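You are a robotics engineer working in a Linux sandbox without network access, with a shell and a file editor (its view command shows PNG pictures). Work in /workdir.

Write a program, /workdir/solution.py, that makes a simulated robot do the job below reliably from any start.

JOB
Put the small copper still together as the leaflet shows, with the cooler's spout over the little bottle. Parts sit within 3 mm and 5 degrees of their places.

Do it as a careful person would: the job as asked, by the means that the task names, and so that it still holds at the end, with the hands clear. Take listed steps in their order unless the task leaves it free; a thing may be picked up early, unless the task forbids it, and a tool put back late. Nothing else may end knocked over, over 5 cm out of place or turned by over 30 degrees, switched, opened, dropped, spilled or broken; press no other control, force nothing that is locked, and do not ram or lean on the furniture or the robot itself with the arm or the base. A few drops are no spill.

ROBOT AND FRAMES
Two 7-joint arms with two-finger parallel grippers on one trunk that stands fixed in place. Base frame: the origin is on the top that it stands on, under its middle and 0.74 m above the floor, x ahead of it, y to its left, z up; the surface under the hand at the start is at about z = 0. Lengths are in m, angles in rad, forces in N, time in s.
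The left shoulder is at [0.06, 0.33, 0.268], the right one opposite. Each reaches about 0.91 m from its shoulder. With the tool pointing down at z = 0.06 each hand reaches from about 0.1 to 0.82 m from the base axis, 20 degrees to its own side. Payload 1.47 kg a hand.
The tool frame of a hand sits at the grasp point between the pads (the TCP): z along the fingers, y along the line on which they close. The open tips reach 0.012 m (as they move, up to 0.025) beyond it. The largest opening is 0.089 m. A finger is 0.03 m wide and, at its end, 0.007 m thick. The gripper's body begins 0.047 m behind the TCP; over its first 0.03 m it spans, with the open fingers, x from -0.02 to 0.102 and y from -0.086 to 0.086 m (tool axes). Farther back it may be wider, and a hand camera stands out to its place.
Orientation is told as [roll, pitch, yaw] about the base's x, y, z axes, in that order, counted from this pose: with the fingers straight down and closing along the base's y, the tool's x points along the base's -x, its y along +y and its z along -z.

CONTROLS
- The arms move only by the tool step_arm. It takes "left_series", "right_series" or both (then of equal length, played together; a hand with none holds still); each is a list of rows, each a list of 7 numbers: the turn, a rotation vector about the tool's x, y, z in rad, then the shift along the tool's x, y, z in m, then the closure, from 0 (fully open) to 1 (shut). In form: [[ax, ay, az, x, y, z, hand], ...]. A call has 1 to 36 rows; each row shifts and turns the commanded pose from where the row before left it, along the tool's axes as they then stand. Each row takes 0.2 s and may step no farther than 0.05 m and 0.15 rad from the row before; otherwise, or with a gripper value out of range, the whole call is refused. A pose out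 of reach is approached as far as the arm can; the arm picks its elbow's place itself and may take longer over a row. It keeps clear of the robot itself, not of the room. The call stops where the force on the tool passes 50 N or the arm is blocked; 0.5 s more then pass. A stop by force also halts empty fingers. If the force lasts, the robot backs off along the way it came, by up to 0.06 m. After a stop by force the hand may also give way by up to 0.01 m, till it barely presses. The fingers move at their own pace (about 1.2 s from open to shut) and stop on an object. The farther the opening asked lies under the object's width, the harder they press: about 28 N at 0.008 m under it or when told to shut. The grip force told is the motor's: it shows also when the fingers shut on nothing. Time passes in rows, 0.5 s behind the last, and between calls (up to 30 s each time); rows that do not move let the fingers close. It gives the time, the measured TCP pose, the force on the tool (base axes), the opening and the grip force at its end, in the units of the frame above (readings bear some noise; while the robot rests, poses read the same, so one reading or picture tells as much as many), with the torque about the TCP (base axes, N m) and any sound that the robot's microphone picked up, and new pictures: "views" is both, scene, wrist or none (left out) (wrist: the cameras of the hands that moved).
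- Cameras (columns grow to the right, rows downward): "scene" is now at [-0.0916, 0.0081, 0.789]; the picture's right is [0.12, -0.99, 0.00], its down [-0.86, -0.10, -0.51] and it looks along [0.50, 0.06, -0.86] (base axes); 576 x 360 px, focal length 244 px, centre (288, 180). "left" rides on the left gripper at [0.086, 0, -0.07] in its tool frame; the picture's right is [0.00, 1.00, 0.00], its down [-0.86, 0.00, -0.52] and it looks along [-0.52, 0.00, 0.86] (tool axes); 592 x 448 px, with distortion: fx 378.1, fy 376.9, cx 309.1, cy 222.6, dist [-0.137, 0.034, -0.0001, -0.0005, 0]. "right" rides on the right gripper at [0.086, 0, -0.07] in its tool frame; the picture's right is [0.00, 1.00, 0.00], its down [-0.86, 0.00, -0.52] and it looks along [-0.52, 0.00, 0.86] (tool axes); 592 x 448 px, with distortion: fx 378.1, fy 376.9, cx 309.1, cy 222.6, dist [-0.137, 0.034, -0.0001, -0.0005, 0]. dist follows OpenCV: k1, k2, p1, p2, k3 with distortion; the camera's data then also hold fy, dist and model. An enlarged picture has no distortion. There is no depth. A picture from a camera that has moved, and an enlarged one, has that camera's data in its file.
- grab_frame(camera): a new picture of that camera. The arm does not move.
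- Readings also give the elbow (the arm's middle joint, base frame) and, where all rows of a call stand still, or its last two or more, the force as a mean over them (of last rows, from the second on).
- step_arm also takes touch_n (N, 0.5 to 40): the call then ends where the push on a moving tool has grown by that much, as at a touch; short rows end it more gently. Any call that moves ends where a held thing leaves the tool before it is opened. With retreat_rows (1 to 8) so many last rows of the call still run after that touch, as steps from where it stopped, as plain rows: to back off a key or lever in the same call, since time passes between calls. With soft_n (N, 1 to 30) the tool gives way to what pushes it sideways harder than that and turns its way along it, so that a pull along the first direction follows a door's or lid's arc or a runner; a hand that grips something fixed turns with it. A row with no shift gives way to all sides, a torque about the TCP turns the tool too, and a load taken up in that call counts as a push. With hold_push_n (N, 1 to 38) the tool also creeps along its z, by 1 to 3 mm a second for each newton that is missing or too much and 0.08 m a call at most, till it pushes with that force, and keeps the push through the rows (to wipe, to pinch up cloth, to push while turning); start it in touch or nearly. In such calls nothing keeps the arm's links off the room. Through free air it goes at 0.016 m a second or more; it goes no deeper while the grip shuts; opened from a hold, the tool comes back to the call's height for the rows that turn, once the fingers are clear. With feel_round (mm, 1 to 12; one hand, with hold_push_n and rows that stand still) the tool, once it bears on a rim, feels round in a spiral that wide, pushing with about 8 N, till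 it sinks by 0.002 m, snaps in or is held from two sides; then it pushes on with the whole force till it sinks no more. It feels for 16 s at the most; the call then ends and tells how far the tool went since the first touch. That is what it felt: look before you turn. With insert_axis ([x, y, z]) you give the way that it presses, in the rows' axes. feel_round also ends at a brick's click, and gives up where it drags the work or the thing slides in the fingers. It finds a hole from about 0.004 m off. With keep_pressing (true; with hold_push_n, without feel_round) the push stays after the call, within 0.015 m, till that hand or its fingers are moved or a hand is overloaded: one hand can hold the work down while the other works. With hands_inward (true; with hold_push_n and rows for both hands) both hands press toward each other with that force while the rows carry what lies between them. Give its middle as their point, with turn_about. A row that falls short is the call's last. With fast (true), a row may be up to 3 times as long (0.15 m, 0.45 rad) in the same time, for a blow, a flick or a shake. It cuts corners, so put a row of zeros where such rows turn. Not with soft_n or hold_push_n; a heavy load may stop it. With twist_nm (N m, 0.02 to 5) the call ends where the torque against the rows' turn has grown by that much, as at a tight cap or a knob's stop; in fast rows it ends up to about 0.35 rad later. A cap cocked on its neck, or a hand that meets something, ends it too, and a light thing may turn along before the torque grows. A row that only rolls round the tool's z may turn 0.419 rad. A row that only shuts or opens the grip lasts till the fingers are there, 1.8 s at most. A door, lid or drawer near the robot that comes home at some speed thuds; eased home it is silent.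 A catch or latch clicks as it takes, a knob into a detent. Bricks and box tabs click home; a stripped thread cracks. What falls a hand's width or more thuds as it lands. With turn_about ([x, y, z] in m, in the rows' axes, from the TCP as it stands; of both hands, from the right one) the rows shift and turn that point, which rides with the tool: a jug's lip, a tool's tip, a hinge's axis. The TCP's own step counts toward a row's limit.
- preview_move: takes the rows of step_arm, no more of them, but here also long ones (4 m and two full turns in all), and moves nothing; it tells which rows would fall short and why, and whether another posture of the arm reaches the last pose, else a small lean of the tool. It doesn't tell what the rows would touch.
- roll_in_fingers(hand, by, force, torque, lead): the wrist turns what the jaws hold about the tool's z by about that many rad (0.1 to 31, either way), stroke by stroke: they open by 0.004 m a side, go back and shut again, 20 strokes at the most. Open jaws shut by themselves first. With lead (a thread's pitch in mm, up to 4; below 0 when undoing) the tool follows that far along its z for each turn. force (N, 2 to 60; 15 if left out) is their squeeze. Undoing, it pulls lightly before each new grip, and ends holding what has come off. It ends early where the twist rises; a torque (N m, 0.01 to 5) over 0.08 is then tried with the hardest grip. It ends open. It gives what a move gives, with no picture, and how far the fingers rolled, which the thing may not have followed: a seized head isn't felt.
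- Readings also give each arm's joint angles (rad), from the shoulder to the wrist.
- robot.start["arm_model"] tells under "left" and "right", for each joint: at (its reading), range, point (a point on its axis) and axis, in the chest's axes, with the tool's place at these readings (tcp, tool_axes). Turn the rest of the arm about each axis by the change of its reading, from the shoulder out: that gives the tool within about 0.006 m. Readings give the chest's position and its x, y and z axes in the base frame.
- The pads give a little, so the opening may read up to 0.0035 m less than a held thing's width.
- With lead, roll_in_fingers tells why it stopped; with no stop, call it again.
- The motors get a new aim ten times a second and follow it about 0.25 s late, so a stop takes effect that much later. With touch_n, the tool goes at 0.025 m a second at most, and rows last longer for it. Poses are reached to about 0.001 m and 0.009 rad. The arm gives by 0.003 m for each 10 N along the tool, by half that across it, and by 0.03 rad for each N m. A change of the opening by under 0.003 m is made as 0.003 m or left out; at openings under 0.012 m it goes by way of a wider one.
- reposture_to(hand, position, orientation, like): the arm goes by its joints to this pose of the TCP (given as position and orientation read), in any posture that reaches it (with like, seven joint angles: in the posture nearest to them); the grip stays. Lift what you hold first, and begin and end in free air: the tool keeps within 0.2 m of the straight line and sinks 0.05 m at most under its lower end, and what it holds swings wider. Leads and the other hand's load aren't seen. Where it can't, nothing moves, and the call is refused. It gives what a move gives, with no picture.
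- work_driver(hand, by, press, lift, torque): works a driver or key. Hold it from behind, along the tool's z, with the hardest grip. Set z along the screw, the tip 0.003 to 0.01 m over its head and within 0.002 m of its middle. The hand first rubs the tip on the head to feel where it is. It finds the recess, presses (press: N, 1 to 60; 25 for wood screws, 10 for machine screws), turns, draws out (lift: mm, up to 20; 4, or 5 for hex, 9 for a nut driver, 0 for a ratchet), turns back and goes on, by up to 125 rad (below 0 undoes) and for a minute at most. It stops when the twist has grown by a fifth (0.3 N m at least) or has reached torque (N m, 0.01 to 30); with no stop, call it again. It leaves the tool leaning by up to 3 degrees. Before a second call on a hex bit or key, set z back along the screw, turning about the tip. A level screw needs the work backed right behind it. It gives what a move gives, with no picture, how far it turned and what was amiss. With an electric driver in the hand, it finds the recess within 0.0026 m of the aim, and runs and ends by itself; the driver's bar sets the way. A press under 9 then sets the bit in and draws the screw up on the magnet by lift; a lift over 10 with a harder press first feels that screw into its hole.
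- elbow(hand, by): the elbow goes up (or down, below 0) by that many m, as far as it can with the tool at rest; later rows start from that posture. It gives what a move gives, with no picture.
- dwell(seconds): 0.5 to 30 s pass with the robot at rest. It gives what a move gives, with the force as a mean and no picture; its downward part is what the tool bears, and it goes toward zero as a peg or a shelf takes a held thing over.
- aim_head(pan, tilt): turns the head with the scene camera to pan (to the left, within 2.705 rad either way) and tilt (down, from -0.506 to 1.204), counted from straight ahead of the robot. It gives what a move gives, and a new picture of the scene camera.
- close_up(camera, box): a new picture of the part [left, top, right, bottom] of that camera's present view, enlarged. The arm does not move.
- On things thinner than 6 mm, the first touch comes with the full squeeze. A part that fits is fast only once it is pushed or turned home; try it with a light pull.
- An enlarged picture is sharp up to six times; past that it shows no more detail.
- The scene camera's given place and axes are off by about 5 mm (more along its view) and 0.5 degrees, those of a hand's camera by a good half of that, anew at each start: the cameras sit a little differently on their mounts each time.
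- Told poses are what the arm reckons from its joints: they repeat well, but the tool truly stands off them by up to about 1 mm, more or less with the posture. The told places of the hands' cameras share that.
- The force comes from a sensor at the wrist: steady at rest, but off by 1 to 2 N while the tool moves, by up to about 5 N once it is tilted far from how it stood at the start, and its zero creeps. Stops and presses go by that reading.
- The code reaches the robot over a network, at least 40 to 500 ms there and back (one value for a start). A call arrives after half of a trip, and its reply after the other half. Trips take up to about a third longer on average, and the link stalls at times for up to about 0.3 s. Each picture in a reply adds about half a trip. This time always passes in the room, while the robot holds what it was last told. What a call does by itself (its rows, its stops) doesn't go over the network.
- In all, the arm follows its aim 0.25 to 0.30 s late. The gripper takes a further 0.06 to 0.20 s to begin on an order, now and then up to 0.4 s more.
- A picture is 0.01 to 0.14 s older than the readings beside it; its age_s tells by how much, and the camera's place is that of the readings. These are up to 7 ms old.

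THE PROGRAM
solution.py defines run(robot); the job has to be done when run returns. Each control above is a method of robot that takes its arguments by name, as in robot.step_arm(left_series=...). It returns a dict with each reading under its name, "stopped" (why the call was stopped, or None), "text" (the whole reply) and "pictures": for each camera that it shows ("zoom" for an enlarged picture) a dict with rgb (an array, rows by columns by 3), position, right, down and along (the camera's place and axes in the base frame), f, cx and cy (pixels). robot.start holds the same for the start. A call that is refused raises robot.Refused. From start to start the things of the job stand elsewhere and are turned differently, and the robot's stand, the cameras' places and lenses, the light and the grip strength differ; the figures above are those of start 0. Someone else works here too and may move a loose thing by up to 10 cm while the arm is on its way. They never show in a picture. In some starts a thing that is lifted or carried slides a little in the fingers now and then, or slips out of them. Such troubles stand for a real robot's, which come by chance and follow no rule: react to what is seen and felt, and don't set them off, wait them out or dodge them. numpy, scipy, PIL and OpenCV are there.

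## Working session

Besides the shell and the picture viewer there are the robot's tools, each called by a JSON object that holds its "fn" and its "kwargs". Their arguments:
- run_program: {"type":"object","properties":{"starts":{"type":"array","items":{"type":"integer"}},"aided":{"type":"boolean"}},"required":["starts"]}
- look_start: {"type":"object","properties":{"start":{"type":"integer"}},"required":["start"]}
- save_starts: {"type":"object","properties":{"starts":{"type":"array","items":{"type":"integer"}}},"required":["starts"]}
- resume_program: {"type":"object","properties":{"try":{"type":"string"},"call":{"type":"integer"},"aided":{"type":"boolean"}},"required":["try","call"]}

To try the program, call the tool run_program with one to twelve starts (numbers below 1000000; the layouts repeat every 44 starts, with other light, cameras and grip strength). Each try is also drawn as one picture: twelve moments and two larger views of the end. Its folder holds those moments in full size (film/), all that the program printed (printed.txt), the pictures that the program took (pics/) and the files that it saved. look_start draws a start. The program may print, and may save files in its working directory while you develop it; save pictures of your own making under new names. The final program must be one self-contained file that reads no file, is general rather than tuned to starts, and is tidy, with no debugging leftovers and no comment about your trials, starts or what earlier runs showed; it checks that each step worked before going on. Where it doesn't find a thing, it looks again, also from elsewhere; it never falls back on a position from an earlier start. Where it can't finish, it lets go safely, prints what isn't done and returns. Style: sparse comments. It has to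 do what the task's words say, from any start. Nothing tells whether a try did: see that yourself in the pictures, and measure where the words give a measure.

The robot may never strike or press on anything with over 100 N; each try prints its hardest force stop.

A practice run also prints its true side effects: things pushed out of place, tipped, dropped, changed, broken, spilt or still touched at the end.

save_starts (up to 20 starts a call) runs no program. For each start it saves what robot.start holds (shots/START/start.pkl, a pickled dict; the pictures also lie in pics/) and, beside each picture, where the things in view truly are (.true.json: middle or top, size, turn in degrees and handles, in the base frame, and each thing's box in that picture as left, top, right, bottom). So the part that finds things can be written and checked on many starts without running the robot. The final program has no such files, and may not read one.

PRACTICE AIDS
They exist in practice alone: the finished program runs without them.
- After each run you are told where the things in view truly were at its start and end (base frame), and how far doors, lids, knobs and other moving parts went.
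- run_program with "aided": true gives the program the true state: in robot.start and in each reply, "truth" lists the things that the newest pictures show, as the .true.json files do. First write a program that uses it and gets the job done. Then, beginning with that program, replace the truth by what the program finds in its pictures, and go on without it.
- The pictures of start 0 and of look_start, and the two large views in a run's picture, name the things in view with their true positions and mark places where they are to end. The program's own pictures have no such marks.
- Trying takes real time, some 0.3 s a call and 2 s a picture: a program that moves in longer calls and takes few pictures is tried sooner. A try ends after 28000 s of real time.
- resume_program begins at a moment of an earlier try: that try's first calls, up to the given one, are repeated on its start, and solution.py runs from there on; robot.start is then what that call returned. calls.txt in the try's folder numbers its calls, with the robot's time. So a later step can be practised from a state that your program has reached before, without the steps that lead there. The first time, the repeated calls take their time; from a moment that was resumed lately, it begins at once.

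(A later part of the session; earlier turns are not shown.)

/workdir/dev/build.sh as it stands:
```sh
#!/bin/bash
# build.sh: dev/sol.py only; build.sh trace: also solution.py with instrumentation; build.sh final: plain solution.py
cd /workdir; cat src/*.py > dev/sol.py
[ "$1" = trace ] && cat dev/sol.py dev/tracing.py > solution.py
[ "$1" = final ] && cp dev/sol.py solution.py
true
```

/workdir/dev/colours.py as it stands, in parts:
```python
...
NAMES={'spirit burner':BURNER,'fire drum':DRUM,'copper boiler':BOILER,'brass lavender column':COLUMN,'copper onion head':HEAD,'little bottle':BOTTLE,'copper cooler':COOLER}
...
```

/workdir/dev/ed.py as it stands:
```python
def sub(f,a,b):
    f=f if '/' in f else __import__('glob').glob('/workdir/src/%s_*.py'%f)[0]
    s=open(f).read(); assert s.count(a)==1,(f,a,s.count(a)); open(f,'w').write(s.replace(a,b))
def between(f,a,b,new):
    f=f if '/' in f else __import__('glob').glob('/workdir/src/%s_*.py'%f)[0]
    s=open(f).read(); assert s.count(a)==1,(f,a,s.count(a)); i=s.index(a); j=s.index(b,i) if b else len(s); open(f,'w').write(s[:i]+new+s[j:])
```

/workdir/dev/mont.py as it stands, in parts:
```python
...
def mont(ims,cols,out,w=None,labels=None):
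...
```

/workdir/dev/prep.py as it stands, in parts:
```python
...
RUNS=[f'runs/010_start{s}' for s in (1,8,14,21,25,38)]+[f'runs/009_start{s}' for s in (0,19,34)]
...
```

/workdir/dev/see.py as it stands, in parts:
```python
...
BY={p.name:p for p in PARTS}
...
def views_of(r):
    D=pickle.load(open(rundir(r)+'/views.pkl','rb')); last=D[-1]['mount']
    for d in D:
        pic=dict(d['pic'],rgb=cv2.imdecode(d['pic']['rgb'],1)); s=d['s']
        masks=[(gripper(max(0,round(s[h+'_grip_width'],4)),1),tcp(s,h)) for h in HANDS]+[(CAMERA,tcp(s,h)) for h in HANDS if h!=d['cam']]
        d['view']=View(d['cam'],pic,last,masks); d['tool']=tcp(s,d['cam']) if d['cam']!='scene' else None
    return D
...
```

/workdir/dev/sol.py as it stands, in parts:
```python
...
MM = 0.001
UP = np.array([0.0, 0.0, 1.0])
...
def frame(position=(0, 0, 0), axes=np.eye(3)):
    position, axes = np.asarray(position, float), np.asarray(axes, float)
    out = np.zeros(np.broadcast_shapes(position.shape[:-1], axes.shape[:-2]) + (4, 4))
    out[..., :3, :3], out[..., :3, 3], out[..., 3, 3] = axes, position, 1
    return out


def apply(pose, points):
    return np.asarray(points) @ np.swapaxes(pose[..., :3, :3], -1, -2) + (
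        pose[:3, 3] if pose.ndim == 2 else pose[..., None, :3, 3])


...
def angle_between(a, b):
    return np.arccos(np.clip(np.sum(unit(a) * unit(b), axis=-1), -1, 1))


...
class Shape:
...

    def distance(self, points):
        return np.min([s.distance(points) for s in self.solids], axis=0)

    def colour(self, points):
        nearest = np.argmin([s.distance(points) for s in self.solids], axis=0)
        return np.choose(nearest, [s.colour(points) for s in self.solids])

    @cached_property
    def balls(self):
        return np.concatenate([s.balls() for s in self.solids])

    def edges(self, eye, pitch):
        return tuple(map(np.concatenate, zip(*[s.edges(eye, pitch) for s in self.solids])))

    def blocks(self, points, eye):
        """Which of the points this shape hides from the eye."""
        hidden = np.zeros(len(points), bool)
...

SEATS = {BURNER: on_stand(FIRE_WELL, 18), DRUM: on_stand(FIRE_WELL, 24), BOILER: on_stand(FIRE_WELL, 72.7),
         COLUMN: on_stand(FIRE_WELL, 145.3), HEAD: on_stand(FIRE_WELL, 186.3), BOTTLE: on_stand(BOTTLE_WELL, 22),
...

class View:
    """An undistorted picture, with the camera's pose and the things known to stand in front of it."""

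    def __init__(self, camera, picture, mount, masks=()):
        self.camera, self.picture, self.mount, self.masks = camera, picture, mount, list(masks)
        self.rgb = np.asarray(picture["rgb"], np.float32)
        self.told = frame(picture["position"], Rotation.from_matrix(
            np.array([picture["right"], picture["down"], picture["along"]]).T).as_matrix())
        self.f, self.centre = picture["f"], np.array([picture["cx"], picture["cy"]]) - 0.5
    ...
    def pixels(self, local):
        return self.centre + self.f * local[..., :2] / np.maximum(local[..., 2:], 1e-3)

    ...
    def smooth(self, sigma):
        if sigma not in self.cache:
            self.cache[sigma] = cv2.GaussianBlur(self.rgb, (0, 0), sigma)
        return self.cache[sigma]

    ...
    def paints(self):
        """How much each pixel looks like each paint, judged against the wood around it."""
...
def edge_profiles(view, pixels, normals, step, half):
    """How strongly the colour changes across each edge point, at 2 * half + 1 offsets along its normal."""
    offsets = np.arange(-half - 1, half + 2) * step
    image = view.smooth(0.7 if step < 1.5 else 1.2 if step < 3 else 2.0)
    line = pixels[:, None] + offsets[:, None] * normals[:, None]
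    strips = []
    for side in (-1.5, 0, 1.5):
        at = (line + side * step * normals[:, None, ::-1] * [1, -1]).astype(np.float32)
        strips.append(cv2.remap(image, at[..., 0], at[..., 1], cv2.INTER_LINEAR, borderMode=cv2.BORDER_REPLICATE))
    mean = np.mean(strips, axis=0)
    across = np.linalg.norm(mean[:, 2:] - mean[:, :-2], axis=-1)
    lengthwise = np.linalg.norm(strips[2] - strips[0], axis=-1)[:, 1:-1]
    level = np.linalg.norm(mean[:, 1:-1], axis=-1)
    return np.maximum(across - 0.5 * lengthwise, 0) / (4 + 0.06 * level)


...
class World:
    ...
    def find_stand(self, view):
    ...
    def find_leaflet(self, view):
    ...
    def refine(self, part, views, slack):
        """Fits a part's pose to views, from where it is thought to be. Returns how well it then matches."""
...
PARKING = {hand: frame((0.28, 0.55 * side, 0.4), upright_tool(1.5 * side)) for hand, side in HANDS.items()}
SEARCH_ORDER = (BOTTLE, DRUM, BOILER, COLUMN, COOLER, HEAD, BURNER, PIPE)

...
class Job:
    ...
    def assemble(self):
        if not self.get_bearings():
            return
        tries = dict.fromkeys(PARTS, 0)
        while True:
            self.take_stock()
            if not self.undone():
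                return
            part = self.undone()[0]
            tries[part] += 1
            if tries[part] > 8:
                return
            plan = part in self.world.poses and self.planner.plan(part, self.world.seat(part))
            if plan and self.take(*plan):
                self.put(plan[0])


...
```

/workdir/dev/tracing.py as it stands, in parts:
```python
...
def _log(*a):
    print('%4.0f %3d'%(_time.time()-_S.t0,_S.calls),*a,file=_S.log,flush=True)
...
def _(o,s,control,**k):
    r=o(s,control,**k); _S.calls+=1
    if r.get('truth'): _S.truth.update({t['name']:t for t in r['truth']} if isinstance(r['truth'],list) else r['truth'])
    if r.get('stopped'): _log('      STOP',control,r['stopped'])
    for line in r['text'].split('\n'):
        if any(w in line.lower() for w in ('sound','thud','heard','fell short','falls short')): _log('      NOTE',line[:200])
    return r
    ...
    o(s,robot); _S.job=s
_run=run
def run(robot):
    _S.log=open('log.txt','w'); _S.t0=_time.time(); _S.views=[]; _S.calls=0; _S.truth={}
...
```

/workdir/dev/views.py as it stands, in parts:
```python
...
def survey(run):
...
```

View /tmp/a.png

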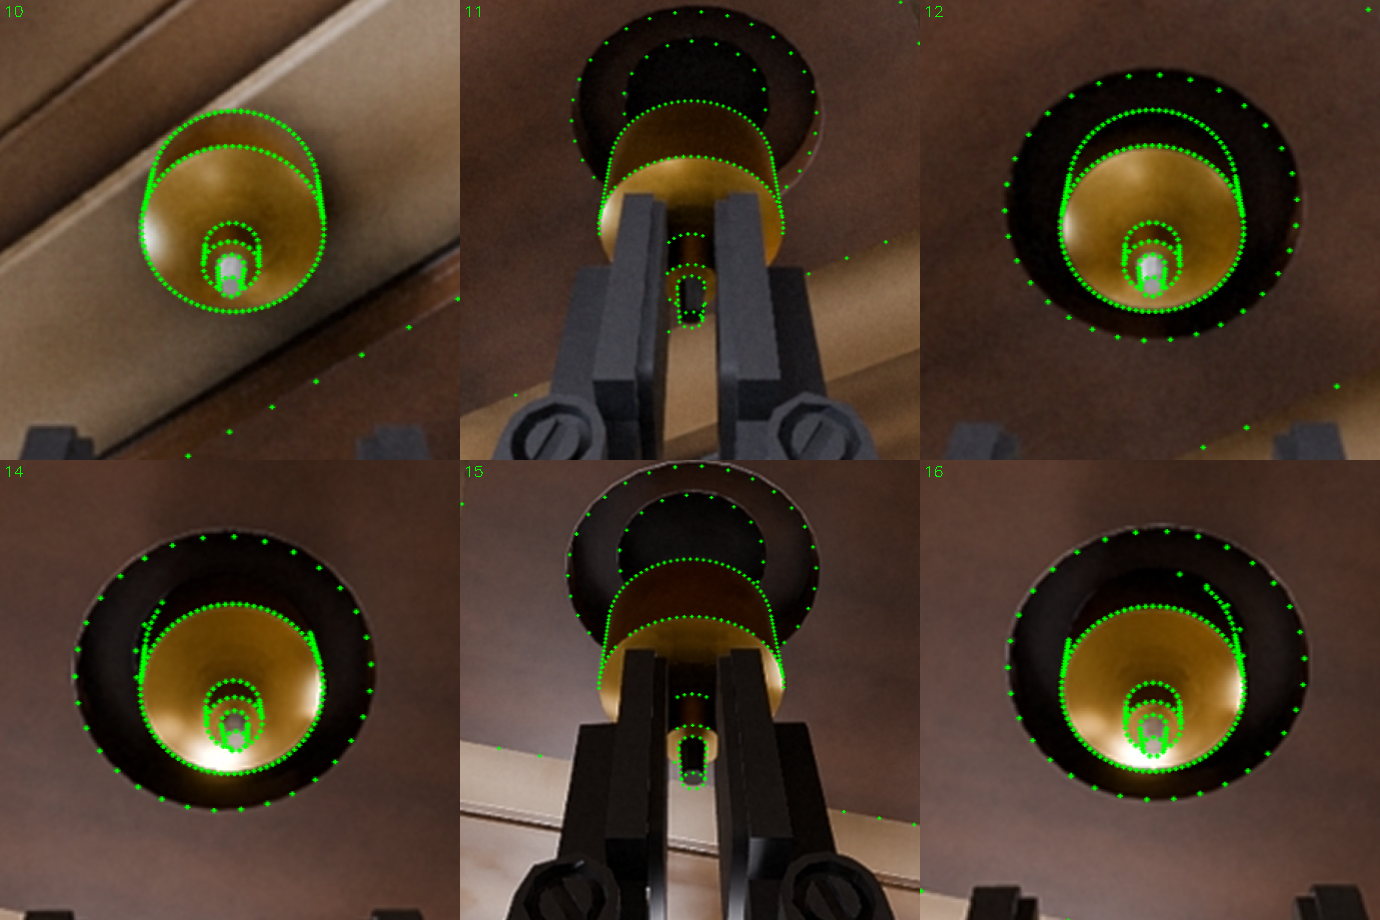

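```bash
cd /workdir && cat > dev/gam.py <<'E'
from see import *
from colours import NAMES
D=views_of('011'); G=[1.0]
def ep(view, pixels, normals, step, half):
    offsets = np.arange(-half - 1, half + 2) * step
    g=G[0]; sig=0.7 if step < 1.5 else 1.2 if step < 3 else 2.0
    image = cv2.GaussianBlur(((view.rgb+10)/255)**g,(0,0),sig)
    line = pixels[:, None] + offsets[:, None] * normals[:, None]
    strips = []
    for side in (-1.5, 0, 1.5):
        at = (line + side * step * normals[:, None, ::-1] * [1, -1]).astype(np.float32)
        strips.append(cv2.remap(image, at[..., 0], at[..., 1], cv2.INTER_LINEAR, borderMode=cv2.BORDER_REPLICATE))
    mean = np.mean(strips, axis=0)
    across = np.linalg.norm(mean[:, 2:] - mean[:, :-2], axis=-1)
    lengthwise = np.linalg.norm(strips[2] - strips[0], axis=-1)[:, 1:-1]
    level = np.linalg.norm(mean[:, 1:-1], axis=-1)
    if G[1]==1: level=cv2.blur(level,(9,1))
    if G[1]==2: level=cv2.blur(level,(25,1))
    return np.maximum(across - 0.5 * lengthwise, 0) / (g*level*(0.06+4/(255*level**(1/g))))
sol.edge_profiles=ep
for G[:] in ((1,0),(1,1),(1,2),(1.6,1),(2.2,1),(2.2,2)):
  out={}
  for n,d in enumerate(D):
    for f in d['fits']:
        if f[0]!='refine' or (n>30 and f[1]=='boiler'): continue
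        p=BY[f[1]]; t=[d['truth'][k] for k in NAMES if NAMES[k] is p][0]
        w=World(); w.stand=d['stand']; w.poses={BY[k]:x for k,x in d['poses'].items()}; w.poses[p]=frame(np.array(t['centre'])-p.shape.middle)
        s=w.refine(p,[d['view']],2*MM); out.setdefault(p.name,[]).append((*(apply(w.poses[p],p.shape.middle)-t['centre'])*1e3,s,np.degrees(angle_between(w.poses[p][:3,2],UP))))
  print(G,*['%s z%s s%.2f t%.1f'%(k,np.array(v)[:4,2],*np.mean(v,0)[3:]) for k,v in out.items()])
E
python3 dev/gam.py
```

```text
[1, 0] burner z[1.3 5.  2.1 2.2] s0.68 t1.3 drum z[-0.6 -0.5] s0.73 t0.1 boiler z[-0.1 -0.2  0.  -0.3] s0.61 t0.1 column z[-0.6 -0.1 -0.9 -1. ] s0.57 t0.7
[1, 1] burner z[0.9 3.7 1.2 1.3] s0.70 t1.1 drum z[-0.4 -0.3] s0.75 t0.1 boiler z[-0.1 -0.2  0.  -0.3] s0.61 t0.1 column z[-0.5 -0.1 -0.7 -0.8] s0.57 t0.6
[1, 2] burner z[0.7 2.9 0.7 0.8] s0.70 t0.9 drum z[-0.3 -0.2] s0.77 t0.1 boiler z[-0.  -0.2  0.  -0.3] s0.62 t0.1 column z[-0.5 -0.1 -0.6 -0.7] s0.58 t0.5
[1.6, 1] burner z[1.  3.4 1.1 1.2] s0.68 t1.1 drum z[-0.4 -0.3] s0.73 t0.1 boiler z[ 0.  -0.1  0.1 -0.3] s0.57 t0.1 column z[-0.4  0.1 -0.7 -0.8] s0.54 t0.6
[2.2, 1] burner z[1. 3. 1. 1.] s0.65 t1.0 drum z[-0.4 -0.3] s0.71 t0.1 boiler z[ 0.1 -0.1  0.2 -0.2] s0.55 t0.1 column z[-0.4  0.1 -0.7 -0.8] s0.51 t0.6
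[2.2, 2] burner z[ 0.3  1.4  0.  -0.1] s0.63 t0.7 drum z[-0.2 -0.1] s0.73 t0.1 boiler z[ 0.2 -0.1  0.1 -0.2] s0.56 t0.2 column z[-0.4  0.2 -0.5 -0.5] s0.51 t0.5
```

```bash
cd /workdir && grep -E "PUT|PLAN|lower|gauge|refine|seat" runs/011_start35/log.txt | sed -n '/PLAN column/,$p' | head -14 | cut -c1-170; grep -E "STOP" runs/011_start35/log.txt | head -1; grep -E "NOTE" runs/011_start35/log.txt | head -3; head -3 runs/011_start35/log.txt | cut -c1-150; grep calib runs/011_start35/log.txt
cd dev; python3 - <<'E'
from ed import *
sub('c','''    @cached_property
    def clear(self):''','''    def linear(self, sigma):
        """The smoothed picture in linear light, where bright things don't look larger than they are."""
        if ("linear", sigma) not in self.cache:
            self.cache["linear", sigma] = cv2.GaussianBlur(((self.rgb + 10) / 255) ** GAMMA, (0, 0), sigma)
        return self.cache["linear", sigma]

    @cached_property
    def clear(self):''')
sub('c','class View:','GAMMA = 2.2\n\n\nclass View:')
sub('c','image = view.smooth(0.7 if','image = view.linear(0.7 if')
sub('c','''    level = np.linalg.norm(mean[:, 1:-1], axis=-1)
    return np.maximum(across - 0.5 * lengthwise, 0) / (4 + 0.06 * level)''','''    level = cv2.blur(np.linalg.norm(mean[:, 1:-1], axis=-1), (2 * int(6 / step) + 1, 1))
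    return np.maximum(across - 0.5 * lengthwise, 0) / (level * (0.11 + 0.028 * level ** (-1 / GAMMA)))''')
sub('b','72.7),\n','70),\n'); sub('b','145.3','142'); sub('b','186.3','183')
E
cd ..; bash dev/build.sh; python3 dev/world1.py 2>&1 | tail -30 | cut -c1-170
```

```text
 717 193 PLAN column 7s l w53 c1.5 pick (333 283 53) lean 16 to 15 cam 11 place (362 129 188) lean 15 to 60 cam 60
 726 196   refine #50 column sup 0.57 (326.9 280.7 11.4) tilt 0.1 to -31 moved [-1.  -0.7  0.3] mm [ 1.3 -0.4 -0. ] deg  |err [-0.1 -0.3 -0.6] tilt 0 yaw 80.0
 749 202   gauge #51 column sup 0.54 in tool [ 0.   0.8 -0.7] mm [ 0.1  0.1 -0. ] deg  |err [0.9 0.3 0.1] tilt 0 yaw 129.0
 749 202   seat [ 0.9 -0.9  0. ] mm [0. 0. 0.] deg
 761 205   lower True [ 0.2  0.5 -3.2] mm [-0.  -0.  -0.1] deg F [-0.4  0.1  0.5]
 771 208   refine #52 column sup 0.57 (361.0 123.5 141.9) tilt 0.4 to 117 moved [-0.1 -0.9 -0.3] mm [-0.3 -0.1 -0. ] deg  |err [ 0.9 -0.3 -0.1] tilt 0 yaw 128.0
 771 208 PUT column NOT SEATED [ 1.1 -1.4 -3.5] mm [-0.4 -0.  44.9] deg
 784 210 PLAN column 2s l w53 c0.7 pick (361 124 190) lean 0 to 117 cam -60 place (360 125 193) lean 0 to -180 cam -60
 792 213   refine #54 column sup 0.60 (360.1 124.8 141.1) tilt 0.1 to -179 moved [-0.9  1.3 -0.8] mm [0.4 0.1 0. ] deg  |err [ 0.1  0.8 -0.9] tilt 0 yaw 128.0
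 810 219   gauge #55 column sup 0.55 in tool [ 2.2  0.3 -1.1] mm [ 0.2  0.1 -0. ] deg  |err [ 0.5 -0.9  0.1] tilt 0 yaw 129.0
 810 219   seat [0.1 0.2 0. ] mm [0. 0. 0.] deg
 826 222   lower True [ 0.6  0.7 -2.9] mm [-0.2  0.2  0. ] deg F [-0.5 -0.8  0.9]
 836 225   refine #56 column sup 0.59 (360.5 126.2 141.0) tilt 0.5 to 56 moved [ 0.   0.6 -1.4] mm [-0.3  0.1  0. ] deg  |err [ 0.6  0.4 -1. ] tilt 0 yaw 129.0
 836 225 PUT column NOT SEATED [ 0.5  1.3 -4.4] mm [-0.3  0.4 45. ] deg
 163  35       STOP step_arm stopped in row 12 (right hand): the force on the tool changed by as much as was asked; the commanded pose now lies on the row's line, as far along as the tool got
   8   2     go l 17  (280 550 400) lean 0 to -180 cam -94 off [-0.2  0.4  0.8] mm [ 0.1 -0.1 -0.2] deg F [0.  0.1 0.2] w88.8 
  12   3     go r 17  (280 -550 400) lean 0 to -180 cam 94 off [-0.2  0.1 -0.5] mm [-0.1 -0.   0.1] deg F [ 0.   0.1 -0.1] w88.8 
  24   5     go l 13  (300 237 419) lean 14 to 90 cam -90 off [-0.3  0.2  0.8] mm [-0.1 -0.1 -0.1] deg F [-0.3  0.1  0.1] w88.8 
  80  22 calibrate True 9 (355.3 65.0 0.0) tilt 0.0 to 0 left [-1.7  0.3  1.9] mm [-0.2  0.2  0.1] deg right [2.5 1.5 2.3] mm [0.1 0.  0.1] deg scene [ 0.6  4.4 -3. ] mm [ 0.4 -0.1  0. ] deg
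runs/010_start8 True [-3.58  3.66  0.12] [0. 0. 0.] True [ 0.    0.01 -0.13] -0.9999999999999858 4.133096218109131
True [-0.18 -0.01  0.02] [array([ 0.05,  0.72, -0.62]), array([-0.01,  0.36, -0.86])] 5.082715749740601
pipe 0.585154864032833 [ 0.41 -0.09  0.88]
23.0869357585907
  burner 0.7 0/0 | drum 0.1 2/0 | boiler 1.4 0/0 | column 0.6 3/0 | head 0.2 0/0 | bottle 0.7 1/0 | cooler 1.2 1/0
runs/010_start14 True [-1.65  1.43  0.05] [0.   0.   0.01] True [-0.    0.01 -0.13] 0.43239448782708223 3.0741207599639893
True [-0.22 -0.08 -0.01] [array([-0.1 ,  0.54, -0.52]), array([ 0.18,  0.44, -0.84])] 3.7294187545776367
pipe 0.5338762688215347 [0.27 0.68 1.9 ]
21.28378176689148
  burner 0.5 1/0 | drum 0.6 15/16 | boiler 1.1 25/25 | column 0.9 2/0 | head 0.4 1/0 | bottle 1.7 0/0 | cooler 0.3 1/0
runs/010_start21 True [-19.92   1.4    0.05] [ 0.  0. -0.] True [-0.02  0.   -0.13] -0.4323944878270396 2.828092336654663
True [-0.52  0.26 -0.01] [array([ 0.51,  0.62, -0.8 ]), array([-0.81,  0.28, -0.46])] 3.456768274307251
pipe 0.5878961112022693 [ 0.23 -0.34  0.5 ]
18.169248580932617
  burner 0.9 2/0 | drum 0.9 21/21 | boiler 1.4 0/0 | column 0.9 2/0 | head 1.7 91/90 | bottle 1.5 92/90 | cooler 2.5 1/0
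runs/010_start25 True [1.7  0.91 0.01] [0. 0. 0.] True [ 0.    0.01 -0.13] -0.9999999999999858 2.7473480701446533
True [-0.7   0.44 -0.01] [array([ 0.35,  1.04, -0.1 ]), array([-0.85,  0.83, -0.78])] 3.325148582458496
pipe 0.5488555296427131 [ 0.47 -0.13  1.27]
19.5568208694458
  burner 1.1 1/0 | drum 0.9 0/0 | boiler 1.0 1/0 | column 2.0 88/89 | head 1.4 0/0 | bottle 1.6 1/0 | cooler 2.1 1/0
runs/010_start38 True [ 3.01 -4.39 -0.03] [0. 0. 0.] True [ 0.01 -0.   -0.13] -1.5676055121729178 2.8162593841552734
True [-0.16 -0.13 -0.  ] [array([ 0.26,  0.42, -0.52]), array([ 0.1 ,  0.19, -0.57])] 3.443087577819824
pipe 0.6254640144759192 [ 0.51 -0.    0.85]
22.780012845993042
  burner 1.8 30/29 | drum 1.0 15/15 | boiler 0.9 0/0 | column 0.7 2/0 | head 0.4 1/0 | bottle 1.4 92/90 | cooler 1.4 90/90
Traceback (most recent call last):
  File "/workdir/dev/world1.py", line 7, in <module>
    print(run,w.find_stand(W[0]),(w.stand[:3,3]-P[:3,3])*1e3,rotvec(w.stand[:3,:3]),w.find_leaflet(W[0]),apply(w.leaflet,[.0965,0,0])-T['still leaflet']['centre'],np.degr
                                  ~~~~~~~^^^^^^
TypeError: 'NoneType' object is not subscriptableTraceback (most recent call last):
  File "<stdin>", line 16, in <module>
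  File "/workdir/dev/ed.py", line 3, in sub
    s=open(f).read(); assert s.count(a)==1,(f,a,s.count(a)); open(f,'w').write(s.replace(a,b))
                             ^^^^^^^^^^^^^
AssertionError: ('/workdir/src/b_models.py', '72.7),\n', 2)
```

```bash
cd /workdir/dev; python3 - <<'E'
from ed import *
sub('b','FIRE_WELL, 72.7','FIRE_WELL, 70'); sub('b','145.3','142'); sub('b','186.3','183')
E
cd ..; bash dev/build.sh trace; sed -n 1,12p dev/world1.py | cut -c1-220; python3 - <<'E'
import sys; sys.path.insert(0,'dev')
from views import *
ims=[]
for run in RUNS[5:]:
    W,T,P=survey(run); w=World(); print(W[0].camera,W[0].f,w.find_stand(W[0]),w.find_leaflet(W[0]))
    v=W[0]; ims+=[v.rgb[...,::-1].astype(np.uint8),np.repeat((v.paints['p']*v.clear*255).astype(np.uint8)[...,None],3,2)]
mont(ims,4,'/tmp/a.png',380)
E
```

```text
import sys; sys.path.insert(0,'dev')
from views import *
ims=[]
for run in [RUNS[int(a)] for a in sys.argv[2:]] or RUNS:
    W,T,P=survey(run); mount=W[0].mount; m0=dict(mount); mount.update({c:np.eye(4) for c in mount})
    w=World(); t0=time.time()
    print(run,w.find_stand(W[0]),(w.stand[:3,3]-P[:3,3])*1e3,rotvec(w.stand[:3,:3]),w.find_leaflet(W[0]),apply(w.leaflet,[.0965,0,0])-T['still leaflet']['centre'],np.degrees(rotvec(w.leaflet[:3,:3])[2])-90-T['still leafl
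    print(w.calibrate(W,mount),(w.stand[:3,3]-P[:3,3])*1e3,[(apply(mount[c],.11*UP)-apply(m0[c],.11*UP))*1e3 for c in('left','right')],time.time()-t0)
    w.poses[PIPE]=w.stand@PIPE_IN_HOLDER; print('pipe',w.refine(PIPE,W,2*MM),(w.poses[PIPE]-w.stand@PIPE_IN_HOLDER)[:3,3]*1e3)
    w.search([BOTTLE,DRUM,BOILER,COLUMN,COOLER,HEAD,BURNER],W); print(time.time()-t0)
    print('  '+' | '.join('%s %.1f %.0f/%d'%(p.name,np.linalg.norm(apply(w.poses[p],p.shape.middle)-T[n]['centre'])*1e3,np.degrees(angle_between(w.poses[p][:3,2],UP)),T[n]['tilt']) if p in w.poses else p.name+' MISSING' 
    ims.append(draw(W[0],[(p.shape,x) for p,x in w.poses.items()]+[(Shape(Block((0,-210,-1),(283,210,0))),w.leaflet@LEAFLET_LEAN@frame(axes=rot([0,-np.pi/2,0])))]))
scene 439.3 True True
left 333.2 False False
left 333.2 False False
left 333.2 False False
```

View /tmp/a.png

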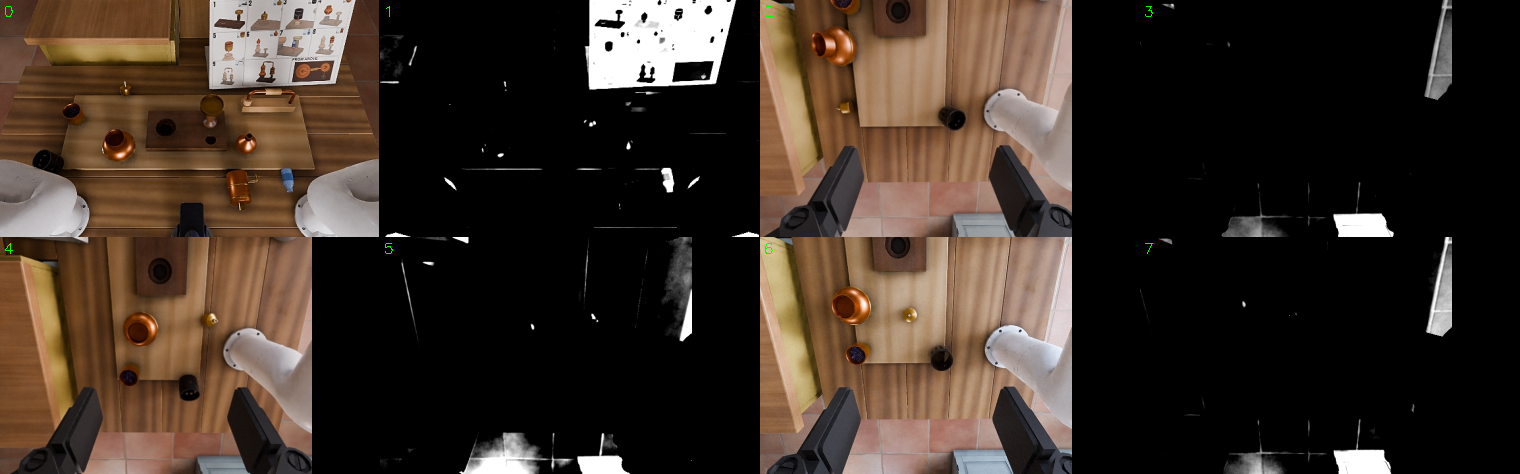

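```bash
cd /workdir/dev; python3 - <<'E'
from ed import *
sub('i','if tries[part] > 8:','if tries[part] > TRIES:')
sub('i','SEARCH_ORDER = (','TRIES = 8\nSEARCH_ORDER = (')
sub('/workdir/dev/tracing.py',"_run=run\n","_run=run; TRIES=4\n")
sub('/workdir/dev/tracing.py',"_log('      STOP',control,r['stopped'])","_log('      STOP',control,r['stopped'][:130].replace('the force on the tool changed by as much as was asked','TOUCH').split('; the commanded')[0])")
E
cd ..; bash dev/build.sh trace
```

```text
(no output)
```

{"fn": "run_program", "kwargs": {"starts": [35,8,3,5], "aided": true}}

```text
start 35: the program ran to its end; ended at 443 s after 270 calls; force stops 0; side effects: none; picture: runs/012_start35/film.png
truly, at the start (base frame, m): spirit burner middle [0.255, 0.088, 0.034], turned 169.0 degrees; fire drum middle [0.252, 0.318, 0.04], turned -179.0 degrees; copper boiler middle [0.42, 0.255, 0.054], turned -90.0 degrees; brass lavender column middle [0.327, 0.281, 0.038], turned 80.0 degrees; copper onion head middle [0.305, -0.105, 0.049], turned -90.0 degrees; little bottle middle [0.197, -0.187, 0.03], turned 109.0 degrees; copper cooler middle [0.313, -0.25, 0.06], turned -90.0 degrees; swan neck pipe middle [0.44, -0.185, 0.061], turned -90.0 degrees; still stand middle [0.355, 0.065, 0.072], turned -90.0 degrees; still board middle [0.365, 0.065, 0.032], turned -90.0 degrees; still leaflet middle [0.61, -0.173, 0.133], turned -91.0 degrees
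truly, at the end (base frame, m): spirit burner middle [0.359, 0.124, 0.04], turned 166.0 degrees; fire drum middle [0.361, 0.125, 0.052], turned -169.0 degrees; copper boiler middle [0.361, 0.126, 0.112], turned -92.0 degrees; brass lavender column middle [0.361, 0.126, 0.168], turned 81.0 degrees; copper onion head middle [0.361, 0.126, 0.219], turned -93.0 degrees; little bottle middle [0.318, -0.006, 0.054], turned -172.0 degrees; copper cooler middle [0.361, -0.004, 0.17], turned -92.0 degrees; swan neck pipe middle [0.369, 0.062, 0.251], turned -82.0 degrees
truly, parts that move: fruit cabinet fifth third drawer slides from 0 (shut) to 296 (open) mm: 0 at the start, 0 to 0 on the way, 0 at the end
Not in place: pipe

start 8: the program ran to its end; ended at 234 s after 106 calls; force stops 0; side effects: none; picture: runs/012_start8/film.png
truly, at the start (base frame, m): spirit burner middle [0.251, -0.105, 0.034], turned -169.0 degrees; fire drum middle [0.16, 0.376, 0.028], turned 84.0 degrees; copper boiler middle [0.354, 0.283, 0.054], turned 100.0 degrees; brass lavender column middle [0.327, 0.384, 0.038], turned -115.0 degrees; copper onion head middle [0.431, 0.102, 0.049], turned -121.0 degrees; little bottle middle [0.168, -0.177, 0.03], turned -109.0 degrees; copper cooler middle [0.263, -0.25, 0.06], turned -90.0 degrees; swan neck pipe middle [0.39, -0.185, 0.061], turned -90.0 degrees; still leaflet middle [0.576, -0.201, 0.133], turned -89.0 degrees; still stand middle [0.305, 0.065, 0.072], turned -90.0 degrees; still board middle [0.315, 0.065, 0.032], turned -90.0 degrees
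truly, at the end (base frame, m): spirit burner middle [0.309, 0.125, 0.04], turned -168.0 degrees; fire drum middle [0.309, 0.125, 0.052], turned 85.0 degrees; copper boiler middle [0.354, 0.283, 0.054], turned 100.0 degrees; brass lavender column middle [0.327, 0.384, 0.038], turned -115.0 degrees; copper onion head middle [0.431, 0.102, 0.049], turned -121.0 degrees; little bottle middle [0.168, -0.177, 0.03], turned -109.0 degrees; copper cooler middle [0.263, -0.25, 0.06], turned -90.0 degrees; swan neck pipe middle [0.39, -0.185, 0.061], turned -90.0 degrees
Not in place: burner, boiler, column, head, bottle, cooler, pipe

start 3: the program ran to its end; ended at 485 s after 267 calls; force stops 0; side effects: none; picture: runs/012_start3/film.png
truly, at the start (base frame, m): spirit burner middle [0.46, 0.138, 0.034], turned -31.0 degrees; fire drum middle [0.292, 0.439, 0.036], turned 2.0 degrees; copper boiler middle [0.448, 0.256, 0.054], turned 165.0 degrees; brass lavender column middle [0.223, 0.275, 0.033], turned 3.0 degrees; copper onion head middle [0.266, -0.113, 0.049], turned 41.0 degrees; little bottle middle [0.29, -0.18, 0.042], turned -90.0 degrees; copper cooler middle [0.313, -0.25, 0.06], turned -90.0 degrees; swan neck pipe middle [0.44, -0.185, 0.061], turned -90.0 degrees; still stand middle [0.355, 0.065, 0.072], turned -90.0 degrees; still board middle [0.365, 0.065, 0.032], turned -90.0 degrees; still leaflet middle [0.624, -0.24, 0.133], turned -87.0 degrees
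truly, at the end (base frame, m): spirit burner middle [0.359, 0.125, 0.04], turned -34.0 degrees; fire drum middle [0.359, 0.125, 0.052], turned 3.0 degrees; copper boiler middle [0.359, 0.125, 0.112], turned 160.0 degrees; brass lavender column middle [0.358, 0.126, 0.168], turned -50.0 degrees; copper onion head middle [0.358, 0.127, 0.219], turned 42.0 degrees; little bottle middle [0.32, -0.006, 0.054], turned -95.0 degrees; copper cooler middle [0.313, -0.25, 0.06], turned -90.0 degrees; swan neck pipe middle [0.44, -0.185, 0.061], turned -90.0 degrees
truly, parts that move: fruit cabinet fifth third drawer slides from 0 (shut) to 296 (open) mm: 0 at the start, 0 to 0 on the way, 0 at the end
Not in place: bottle, cooler, pipe

start 5: the program ran to its end; ended at 295 s after 146 calls; force stops 0; side effects: none; picture: runs/012_start5/film.png
truly, at the start (base frame, m): spirit burner middle [0.205, 0.15, 0.034], turned -2.0 degrees; fire drum middle [0.214, 0.327, 0.04], turned 64.0 degrees; copper boiler middle [0.343, 0.268, 0.054], turned 5.0 degrees; brass lavender column middle [0.457, 0.368, 0.033], turned -94.0 degrees; copper onion head middle [0.23, -0.118, 0.049], turned -15.0 degrees; little bottle middle [0.176, -0.223, 0.03], turned -70.0 degrees; copper cooler middle [0.263, -0.25, 0.06], turned -90.0 degrees; swan neck pipe middle [0.39, -0.185, 0.061], turned -90.0 degrees; still leaflet middle [0.582, -0.213, 0.133], turned -89.0 degrees; still stand middle [0.305, 0.065, 0.072], turned -90.0 degrees; still board middle [0.315, 0.065, 0.032], turned -90.0 degrees
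truly, at the end (base frame, m): fire drum middle [0.309, 0.125, 0.052], turned 29.0 degrees; copper boiler middle [0.308, 0.125, 0.112], turned 2.0 degrees; brass lavender column middle [0.457, 0.368, 0.033], turned -94.0 degrees; copper onion head middle [0.23, -0.118, 0.049], turned -15.0 degrees; little bottle middle [0.176, -0.223, 0.03], turned -70.0 degrees; copper cooler middle [0.263, -0.25, 0.06], turned -90.0 degrees; swan neck pipe middle [0.39, -0.185, 0.061], turned -90.0 degrees
truly, parts that move: fruit cabinet fifth third drawer slides from 0 (shut) to 296 (open) mm: 0 at the start, 0 to 0 on the way, 0 at the end
Not in place: column, head, bottle, cooler, pipe
```

```bash
cd /workdir; cat > dev/lg.sh <<'E'
#!/bin/bash
# lg.sh 012:35 [from-regex] [n] : condensed log
d=runs/${1/:/_start}; grep -vE "^ *[0-9]+ +[0-9]+     (go|grip)|TOUCH" $d/log.txt | sed -n "/${2:-.}/,\$p" | head -${3:-40} | sed -E 's/ +/ /g; s/\[ /[/g; s/ \]/]/g; s/ mm//g; s/ deg//g' | cut -c1-170
E
cat > dev/lf.sh <<'E'
#!/bin/bash
d=runs/${1/:/_start}; sed -n "/${2:-.}/,\$p" $d/log.txt| head -${3:-40} | sed -E 's/ +/ /g; s/\[ /[/g; s/ \]/]/g; s/ mm//g; s/ deg//g' | cut -c1-170
E
chmod +x dev/*.sh; dev/lg.sh 012:35 "PLAN head" 50; echo; dev/lg.sh 012:8 "PUT burner" 22
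```

```text
 428 95 PLAN head 3s l w18 c1.3 pick (305 -105 95) lean 0 to -44 cam -42 place (360 125 266) lean 0 to -180 cam -45
 438 98 refine #27 head sup 0.65 (305.6 -105.5 12.4) tilt 0.4 to 169 moved [0.5 -0.7 -0.2] [-0.3 -0.6 -0.] |err [0.3 -0.4 0.4] tilt 0 yaw -90.0
 460 104 gauge #28 head sup 0.69 in tool [1. -0.3 0.1] [0.2 -0.1 0.] |err [0.5 -0.1 0.7] tilt 0 yaw -93.0
 460 104 seat [1.2 0.4 0.] [0. 0. 0.]
 472 107 lower True [-0.2 -0.7 -0.5] [-0.1 -0.1 -0.1] F [-0.4 0. 0.8]
 482 110 refine #29 head sup 0.69 (361.2 124.7 182.2) tilt 0.2 to 148 moved [0.1 0.2 -0.3] [0. -0.1 0.] |err [0. -0.2 0.2] tilt 0 yaw -93.0
 482 110 PUT head seated [1.3 -0.2 -0.8] [-0.1 -0.2 14.9]
 490 112 stock pipe 0.93 cool 1.06 bott 0.91 burn 1.00 drum 1.00 boil 0.90 colu 1.00 head 0.82 | undone 3
 497 112 preview refused left (197 -188 102) lean 1 to -93 cam 176
 500 112 preview refused left (197 -188 102) lean 1 to -93 cam 176
 503 112 preview refused left (197 -188 102) lean 1 to -93 cam 176
 504 112 PLAN bottle 15s l w28 c1.8 pick (196 -184 48) lean 14 to 102 cam -79 place (316 -5 69) lean 15 to 180 cam -0
 515 115 refine #31 bottle sup 0.61 (196.9 -186.6 0.5) tilt 0.5 to -23 moved [0. -0.3 0.2] [-1. 0.5 0.] |err [0.1 0.3 0.5] tilt 0 yaw 109.0
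 528 120 gauge #32 bottle sup 0.53 in tool [1.6 -1.2 -0.6] [0.4 0.4 0.1] |err [0.4 0.3 0.5] tilt 0 yaw 109.0
 528 120 seat [0. 0. 0.] [0. 0. 0.]
 542 123 lower True [-0.7 0.4 2.7] [-0.1 0. -0.1] F [-0.4 0.1 1.2]
 551 126 refine #33 bottle sup 0.67 (317.5 -6.4 24.5) tilt 0.8 to 33 moved [-0.6 -1.7 -0.3] [-0.4 0.7 -0.] |err [-0.1 -0.1 0.5] tilt 0 yaw -172.0
 551 126 PUT bottle seated [-1.2 -1.4 2.4] [0.1 0.9 74.9]
 559 128 stock pipe 0.94 cool 1.06 burn 1.00 drum 1.00 boil 0.92 colu 1.00 head 0.83 bott 1.00 | undone 2
 565 128 PLAN cooler 6s r w54 c1.5 pick (330 -250 73) lean 1 to -108 cam -15 place (377 -5 182) lean 0 to -180 cam -15
 576 131 refine #35 cooler sup 0.45 (331.4 -249.8 13.8) tilt 0.1 to -15 moved [1.4 -0.5 1.5] [-0.6 0.3 0.] |err [2.1 0.1 1.8] tilt 0 yaw -90.0
 596 137 gauge #36 cooler sup 0.46 in tool [-0.7 -0.3 2.2] [0.2 1. -0.] |err [1.4 0.2 -0.9] tilt 0 yaw -91.0
 596 137 seat [-0.1 0.5 0.] [0. 0. 0.]
 607 140 lower True [1.7 -0.9 1.1] [-0.4 -0.2 -0.4] F [0.5 0.2 -1.3]
 614 143 refine #37 cooler sup 0.58 (379.7 -5.5 121.4) tilt 1.1 to 167 moved [0.9 0.5 -0.6] [0.2 -0.9 0.] |err [1.5 -0.1 -0.9] tilt 0 yaw -92.0
 614 143 PUT cooler seated [2.7 -0.4 0.4] [-0.3 -1.1 -0.4]
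 622 145 stock pipe 0.93 burn 1.00 drum 1.00 boil 0.90 colu 1.00 head 0.81 bott 0.99 cool 0.97 | undone 1
 627 145 PLAN pipe 5s r w18 c1.4 pick (440 -185 112) lean 0 to 119 cam 90 place (368 60 307) lean 0 to 126 cam 97
 637 148 refine #39 pipe sup 0.52 (439.5 -184.9 98.6) tilt 91.0 to 90 moved [-0.2 0.2 -1.5] [-1. -1.2 0.] |err [0.4 -0.6 -4.] tilt 0 yaw -90.0
 659 154 gauge #40 pipe sup 0.61 in tool [0. 0.2 -3.1] [0.8 0.9 0.4] |err [-0.4 1.4 -1.3] tilt 1 yaw -82.0
 659 154 seat [0.9 -0. 0.] [0. 0. -0.]
 676 157 lower True [0.6 -0.2 -4.6] [0.1 0.3 -0.2] F [0. 0.2 0.9]
 686 160 refine #41 pipe sup 0.64 (369.9 60.6 292.4) tilt 88.6 to 97 moved [-0.1 0.8 1.9] [1.1 1.1 -0.2] |err [-1.1 2.4 -0.2] tilt 0 yaw -82.0
 686 160 PUT pipe NOT SEATED [1.4 0.6 -2.6] [1.2 1.3 -0.4]
 696 162 stock burn 1.00 drum 1.00 boil 0.89 colu 1.00 head 0.80 bott 0.98 cool 0.96 pipe 0.78 | undone 1
 699 162 PLAN pipe 3s l w18 c1.4 pick (370 60 304) lean 2 to -42 cam -83 place (368 60 307) lean 0 to 97 cam -83
 709 165 refine #43 pipe sup 0.72 (370.5 57.7 292.2) tilt 90.8 to 98 moved [0.7 -2.8 -0.2] [-2. -1.6 0.6] |err [0.8 -1.8 -0.4] tilt 0 yaw -82.0
 727 171 gauge #44 pipe sup 0.64 in tool [-0.2 -0.3 -0.6] [-2. 0.3 0.1] |err [0.8 -1.6 -0.] tilt 2 yaw -82.0
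 727 171 seat [0.9 -0. 0.] [0. 0. -0.]
 742 174 lower True [2.5 -0.9 -2.6] [-0.1 0.1 0.3] F [-0.5 -0.1 1.4]
 753 177 refine #45 pipe sup 0.75 (370.9 59.7 292.0) tilt 91.1 to 98 moved [-1. 0.7 -0.4] [-1. 0. -0.2] |err [-0.2 -1.1 -0.5] tilt 0 yaw -83.0
 753 177 PUT pipe NOT SEATED [2.5 -0.2 -3.] [-1.1 0.1 0.]
 761 179 stock burn 1.00 drum 1.00 boil 0.90 colu 1.00 head 0.84 bott 0.99 cool 0.94 pipe 0.84 | undone 1
 764 179 PLAN pipe 3s l w18 c1.4 pick (371 60 304) lean 1 to 85 cam -82 place (368 60 307) lean 0 to 97 cam -83
 773 182 refine #47 pipe sup 0.72 (371.0 59.7 292.5) tilt 91.1 to 97 moved [0.1 0. 0.5] [0. -0.5 -0.1] |err [0.3 -1.1 -0.1] tilt 0 yaw -83.0
 789 188 gauge #48 pipe sup 0.62 in tool [0.7 -0.3 0.4] [-0.3 0.4 0.1] |err [0.1 -1.5 -0.5] tilt 1 yaw -83.0
 789 188 seat [0.9 -0. 0.] [0. 0. -0.]
 804 191 lower True [0.1 -0.1 -2.2] [0. 0. -0.] F [0.3 -0.6 1.2]
 815 194 refine #49 pipe sup 0.73 (370.1 60.6 292.3) tilt 91.1 to 98 moved [0.6 0.8 -0.5] [-1.1 0. 0.5] |err [0.1 -1.2 -0.3] tilt 0 yaw -82.0
 815 194 PUT pipe NOT SEATED [1.7 0.7 -2.7] [-1.1 0.1 0.4]

 230 37 PUT burner seated [-0.4 0.4 1.8] [0.1 0.8 -0.]
 239 39 stock pipe 0.99 drum 1.00 boil 1.13 colu 1.07 head 0.99 cool 1.03 bott 0.98 burn 1.28 | undone 7
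 243 39 PLAN drum 5s l w58 c3.3 pick (167 380 48) lean 28 to 31 cam 30 place (316 129 71) lean 30 to 30 cam 30
 255 42 refine #14 drum sup 0.63 (158.8 376.1 -0.3) tilt 0.4 to -17 moved [-2.6 0.6 -1.1] [-0.2 2.2 0.] |err [-1. 0.1 -0.7] tilt 0 yaw 84.0
 281 48 gauge #15 drum sup 0.81 in tool [1.9 -0.3 -1.3] [-0. 0.3 0.] |err [0.8 0.3 -0.1] tilt 0 yaw 85.0
 281 48 seat [1. 0.9 0.] [0. 0. 0.]
 296 51 lower True [-1.1 -0.3 0.3] [0.2 -0.2 0.2] F [-0.3 0.1 0.1]
 306 54 refine #16 drum sup 0.72 (309.0 125.4 24.3) tilt 0.2 to -34 moved [-0. 0. 0.1] [-0.1 0.4 0.] |err [0.1 0.4 -0.1] tilt 0 yaw 85.0
 306 54 PUT drum seated [-0. 0.7 0.4] [0.1 0.2 0.2]
 399 74 search ['burner'] views [17, 18, 19, 20, 21, 22, 23, 24, 25]
 403 74 found burner (576.3 486.0 22.3) tilt 117.8 to 65 score 0.54 |err [275.3 378.4 -27.8] tilt 0 yaw -168.0
 403 74 stock pipe 1.01 boil 1.12 colu 1.08 head 1.01 cool 1.02 bott 0.96 burn 0.50 drum 1.18 | undone 7
 408 74 PLAN burner 5s None
 419 75 stock pipe 1.00 boil 1.14 colu 1.09 head 1.00 cool 1.03 bott 0.96 drum 1.15 burn 0.59 | undone 7
 425 75 PLAN burner 6s None
 433 76 stock pipe 1.01 boil 1.14 colu 1.10 head 1.00 cool 1.03 bott 0.96 drum 1.17 burn 0.59 | undone 7
 438 76 PLAN burner 6s None
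 447 77 stock pipe 1.00 boil 1.14 colu 1.08 head 0.99 cool 1.03 bott 1.00 drum 1.18 burn 0.59 | undone 7
 447 77 end t 210.8
```

```bash
cd /workdir && dev/lg.sh 012:3 "PLAN bottle" 24; echo; dev/lg.sh 012:5 "PUT boiler" 24; tail -qn1 runs/012*/log.txt
```

```text
 652 141 PLAN bottle 6s l w16 c1.8 pick (290 -181 84) lean 1 to 99 cam -177 place (319 -5 94) lean 0 to -180 cam 180
 665 144 refine #41 bottle sup 0.39 (290.3 -180.2 12.1) tilt 0.3 to 173 moved [0.1 1.2 0.] [0.6 -0.2 0.] |err [0.2 -0.2 0.1] tilt 0 yaw -90.0
 686 150 gauge #42 bottle sup 0.60 in tool [1.4 0.8 -0.1] [-0.3 -0. -0.] |err [-0.4 0.2 1.] tilt 0 yaw -93.0
 686 150 seat [0.2 -0.2 0.] [0. 0. 0.]
 699 153 lower True [0.7 -0.3 2.7] [-0.2 -0.2 0.4] F [0.6 0.7 0.]
 709 156 refine #43 bottle sup 0.52 (319.1 -6.0 25.4) tilt 0.3 to 27 moved [-1. -0. 0.7] [0.1 0.4 -0.] |err [-0.8 0.1 1.4] tilt 0 yaw -93.0
 709 156 PUT bottle NOT SEATED [0.1 -0.8 3.4] [-0.1 0.3 0.4]
 719 158 stock pipe 0.94 cool 1.00 burn 1.00 drum 1.00 boil 1.09 colu 1.00 head 0.83 bott 1.30 | undone 3
 723 158 PLAN bottle 4s r w16 c1.3 pick (319 -6 97) lean 0 to 27 cam -180 place (319 -5 94) lean 0 to -180 cam 180
 733 161 refine #45 bottle sup 0.54 (318.1 -6.4 26.4) tilt 0.1 to 18 moved [-1. -0.4 1.] [0.1 -0.2 -0.] |err [-1.9 -0.4 2.4] tilt 0 yaw -93.0
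 752 167 gauge #46 bottle sup 0.61 in tool [0.1 0.6 0.6] [-0.9 -0. -0.] |err [-1.4 -0.4 1.2] tilt 1 yaw -94.0
 752 167 seat [-0.7 -0.6 0.] [0. 0. 0.]
 765 170 lower False [0.7 -0.5 3.1] [0.1 -0.3 -0.] F [0.1 0.1 0.]
 769 172 gauge #47 bottle sup 0.60 in tool [0. -0.1 -0.2] [-0. 0. -0.] |err [-1.5 -0.4 0.9] tilt 1 yaw -94.0
 769 172 seat [-0.9 -0.4 0.] [0. 0. 0.]
 780 175 lower False [0.2 -0.8 3.7] [0.1 0.3 -0.] F [0.2 0.4 -0.3]
 784 177 gauge #48 bottle sup 0.61 in tool [0.1 -0.7 0.2] [0.2 -0. -0.] |err [-0.8 -0.6 1.6] tilt 0 yaw -94.0
 784 177 seat [-0.8 -0.5 0.] [0. 0. 0.]
 795 180 lower False [-0.4 0.3 3.4] [-0.2 -0.1 -0.] F [0.3 0.4 -0.1]
 807 184 refine #49 bottle sup 0.20 (318.9 -5.9 56.4) tilt 0.9 to -111 moved [0.8 0.9 -0.4] [0.7 -0.2 0.] |err [-1.3 -0.3 32.4] tilt 0 yaw -95.0
 807 184 refine #49 bottle sup 0.38 (314.4 -6.1 41.4) tilt 16.7 to 2 moved [-3.7 0.6 -15.5] [-0.7 16.7 0.] |err [3. 0.2 16.1] tilt 0 yaw -95.0
 807 184 PUT bottle NOT SEATED [-4.5 -0.9 19.3] [-0.6 16.6 -0.]
 816 186 stock pipe 0.95 cool 1.00 burn 1.00 drum 1.00 boil 1.09 colu 1.00 head 0.84 bott 1.06 | undone 3
 879 186 PLAN bottle 63s l w28 c1.8 pick (319 -6 78) lean 13 to 177 cam 0 place (453 301 48) lean 30 to 105 cam -75 STAGING

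 381 72 PUT boiler seated [-1.5 0.4 1.] [0.1 0.3 -0.2]
 389 74 stock pipe 0.97 head 1.11 colu 0.99 cool 0.99 bott 0.96 burn 1.00 drum 1.00 boil 1.13 | undone 5
 396 74 PLAN column 6s l w53 c1.4 pick (464 368 53) lean 12 to -3 cam 7 place (307 123 190) lean 15 to -120 cam 60
 406 77 refine #22 column sup 0.61 (445.1 368.3 10.0) tilt 26.1 to -1 moved [1. 0.6 0.2] [1.2 -1.2 -0.6] |err [-0.4 0.1 0.4] tilt 26 yaw -94.0
 426 83 stock pipe 0.96 head 1.11 colu 0.96 cool 1.00 bott 0.97 burn 1.00 drum 1.00 boil 1.13 | undone 5
 429 83 PLAN column 3s l w53 c1.4 pick (464 368 54) lean 11 to -10 cam 6 place (307 123 190) lean 15 to -120 cam 60
 438 86 refine #24 column sup 0.61 (445.1 368.1 10.1) tilt 26.1 to -0 moved [-0. -0.2 0.1] [-0.1 -0. 0.] |err [-0.5 0. 0.5] tilt 26 yaw -94.0
 460 92 stock pipe 0.97 head 1.10 colu 0.96 cool 1.01 bott 0.95 burn 1.00 drum 1.00 boil 1.13 | undone 5
 464 92 PLAN column 4s l w53 c1.4 pick (464 368 54) lean 11 to -10 cam 6 place (307 123 190) lean 15 to -120 cam 60
 474 95 refine #26 column sup 0.60 (444.9 368.3 10.1) tilt 26.1 to -0 moved [-0.2 0.2 -0.1] [-0. 0. 0.] |err [-0.7 0.3 0.4] tilt 26 yaw -94.0
 496 101 stock pipe 0.96 head 1.11 colu 0.97 cool 1.01 bott 0.95 burn 1.00 drum 1.00 boil 1.13 | undone 5
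 499 101 PLAN column 3s l w53 c1.4 pick (464 368 54) lean 11 to -9 cam 7 place (307 123 190) lean 15 to -120 cam 60
 507 104 refine #28 column sup 0.62 (444.7 368.1 10.0) tilt 26.2 to -1 moved [-0.2 -0.2 -0.1] [0.1 0.1 -0.1] |err [-0.8 -0. 0.3] tilt 26 yaw -94.0
 529 110 stock pipe 0.96 head 1.12 colu 0.99 cool 1.00 bott 0.94 burn 1.00 drum 1.00 boil 1.13 | undone 5
 529 110 end t 294.0
 921 196 end t 484.6
 880 213 end t 442.7
 529 110 end t 294.0
 447  77 end t 210.8
```

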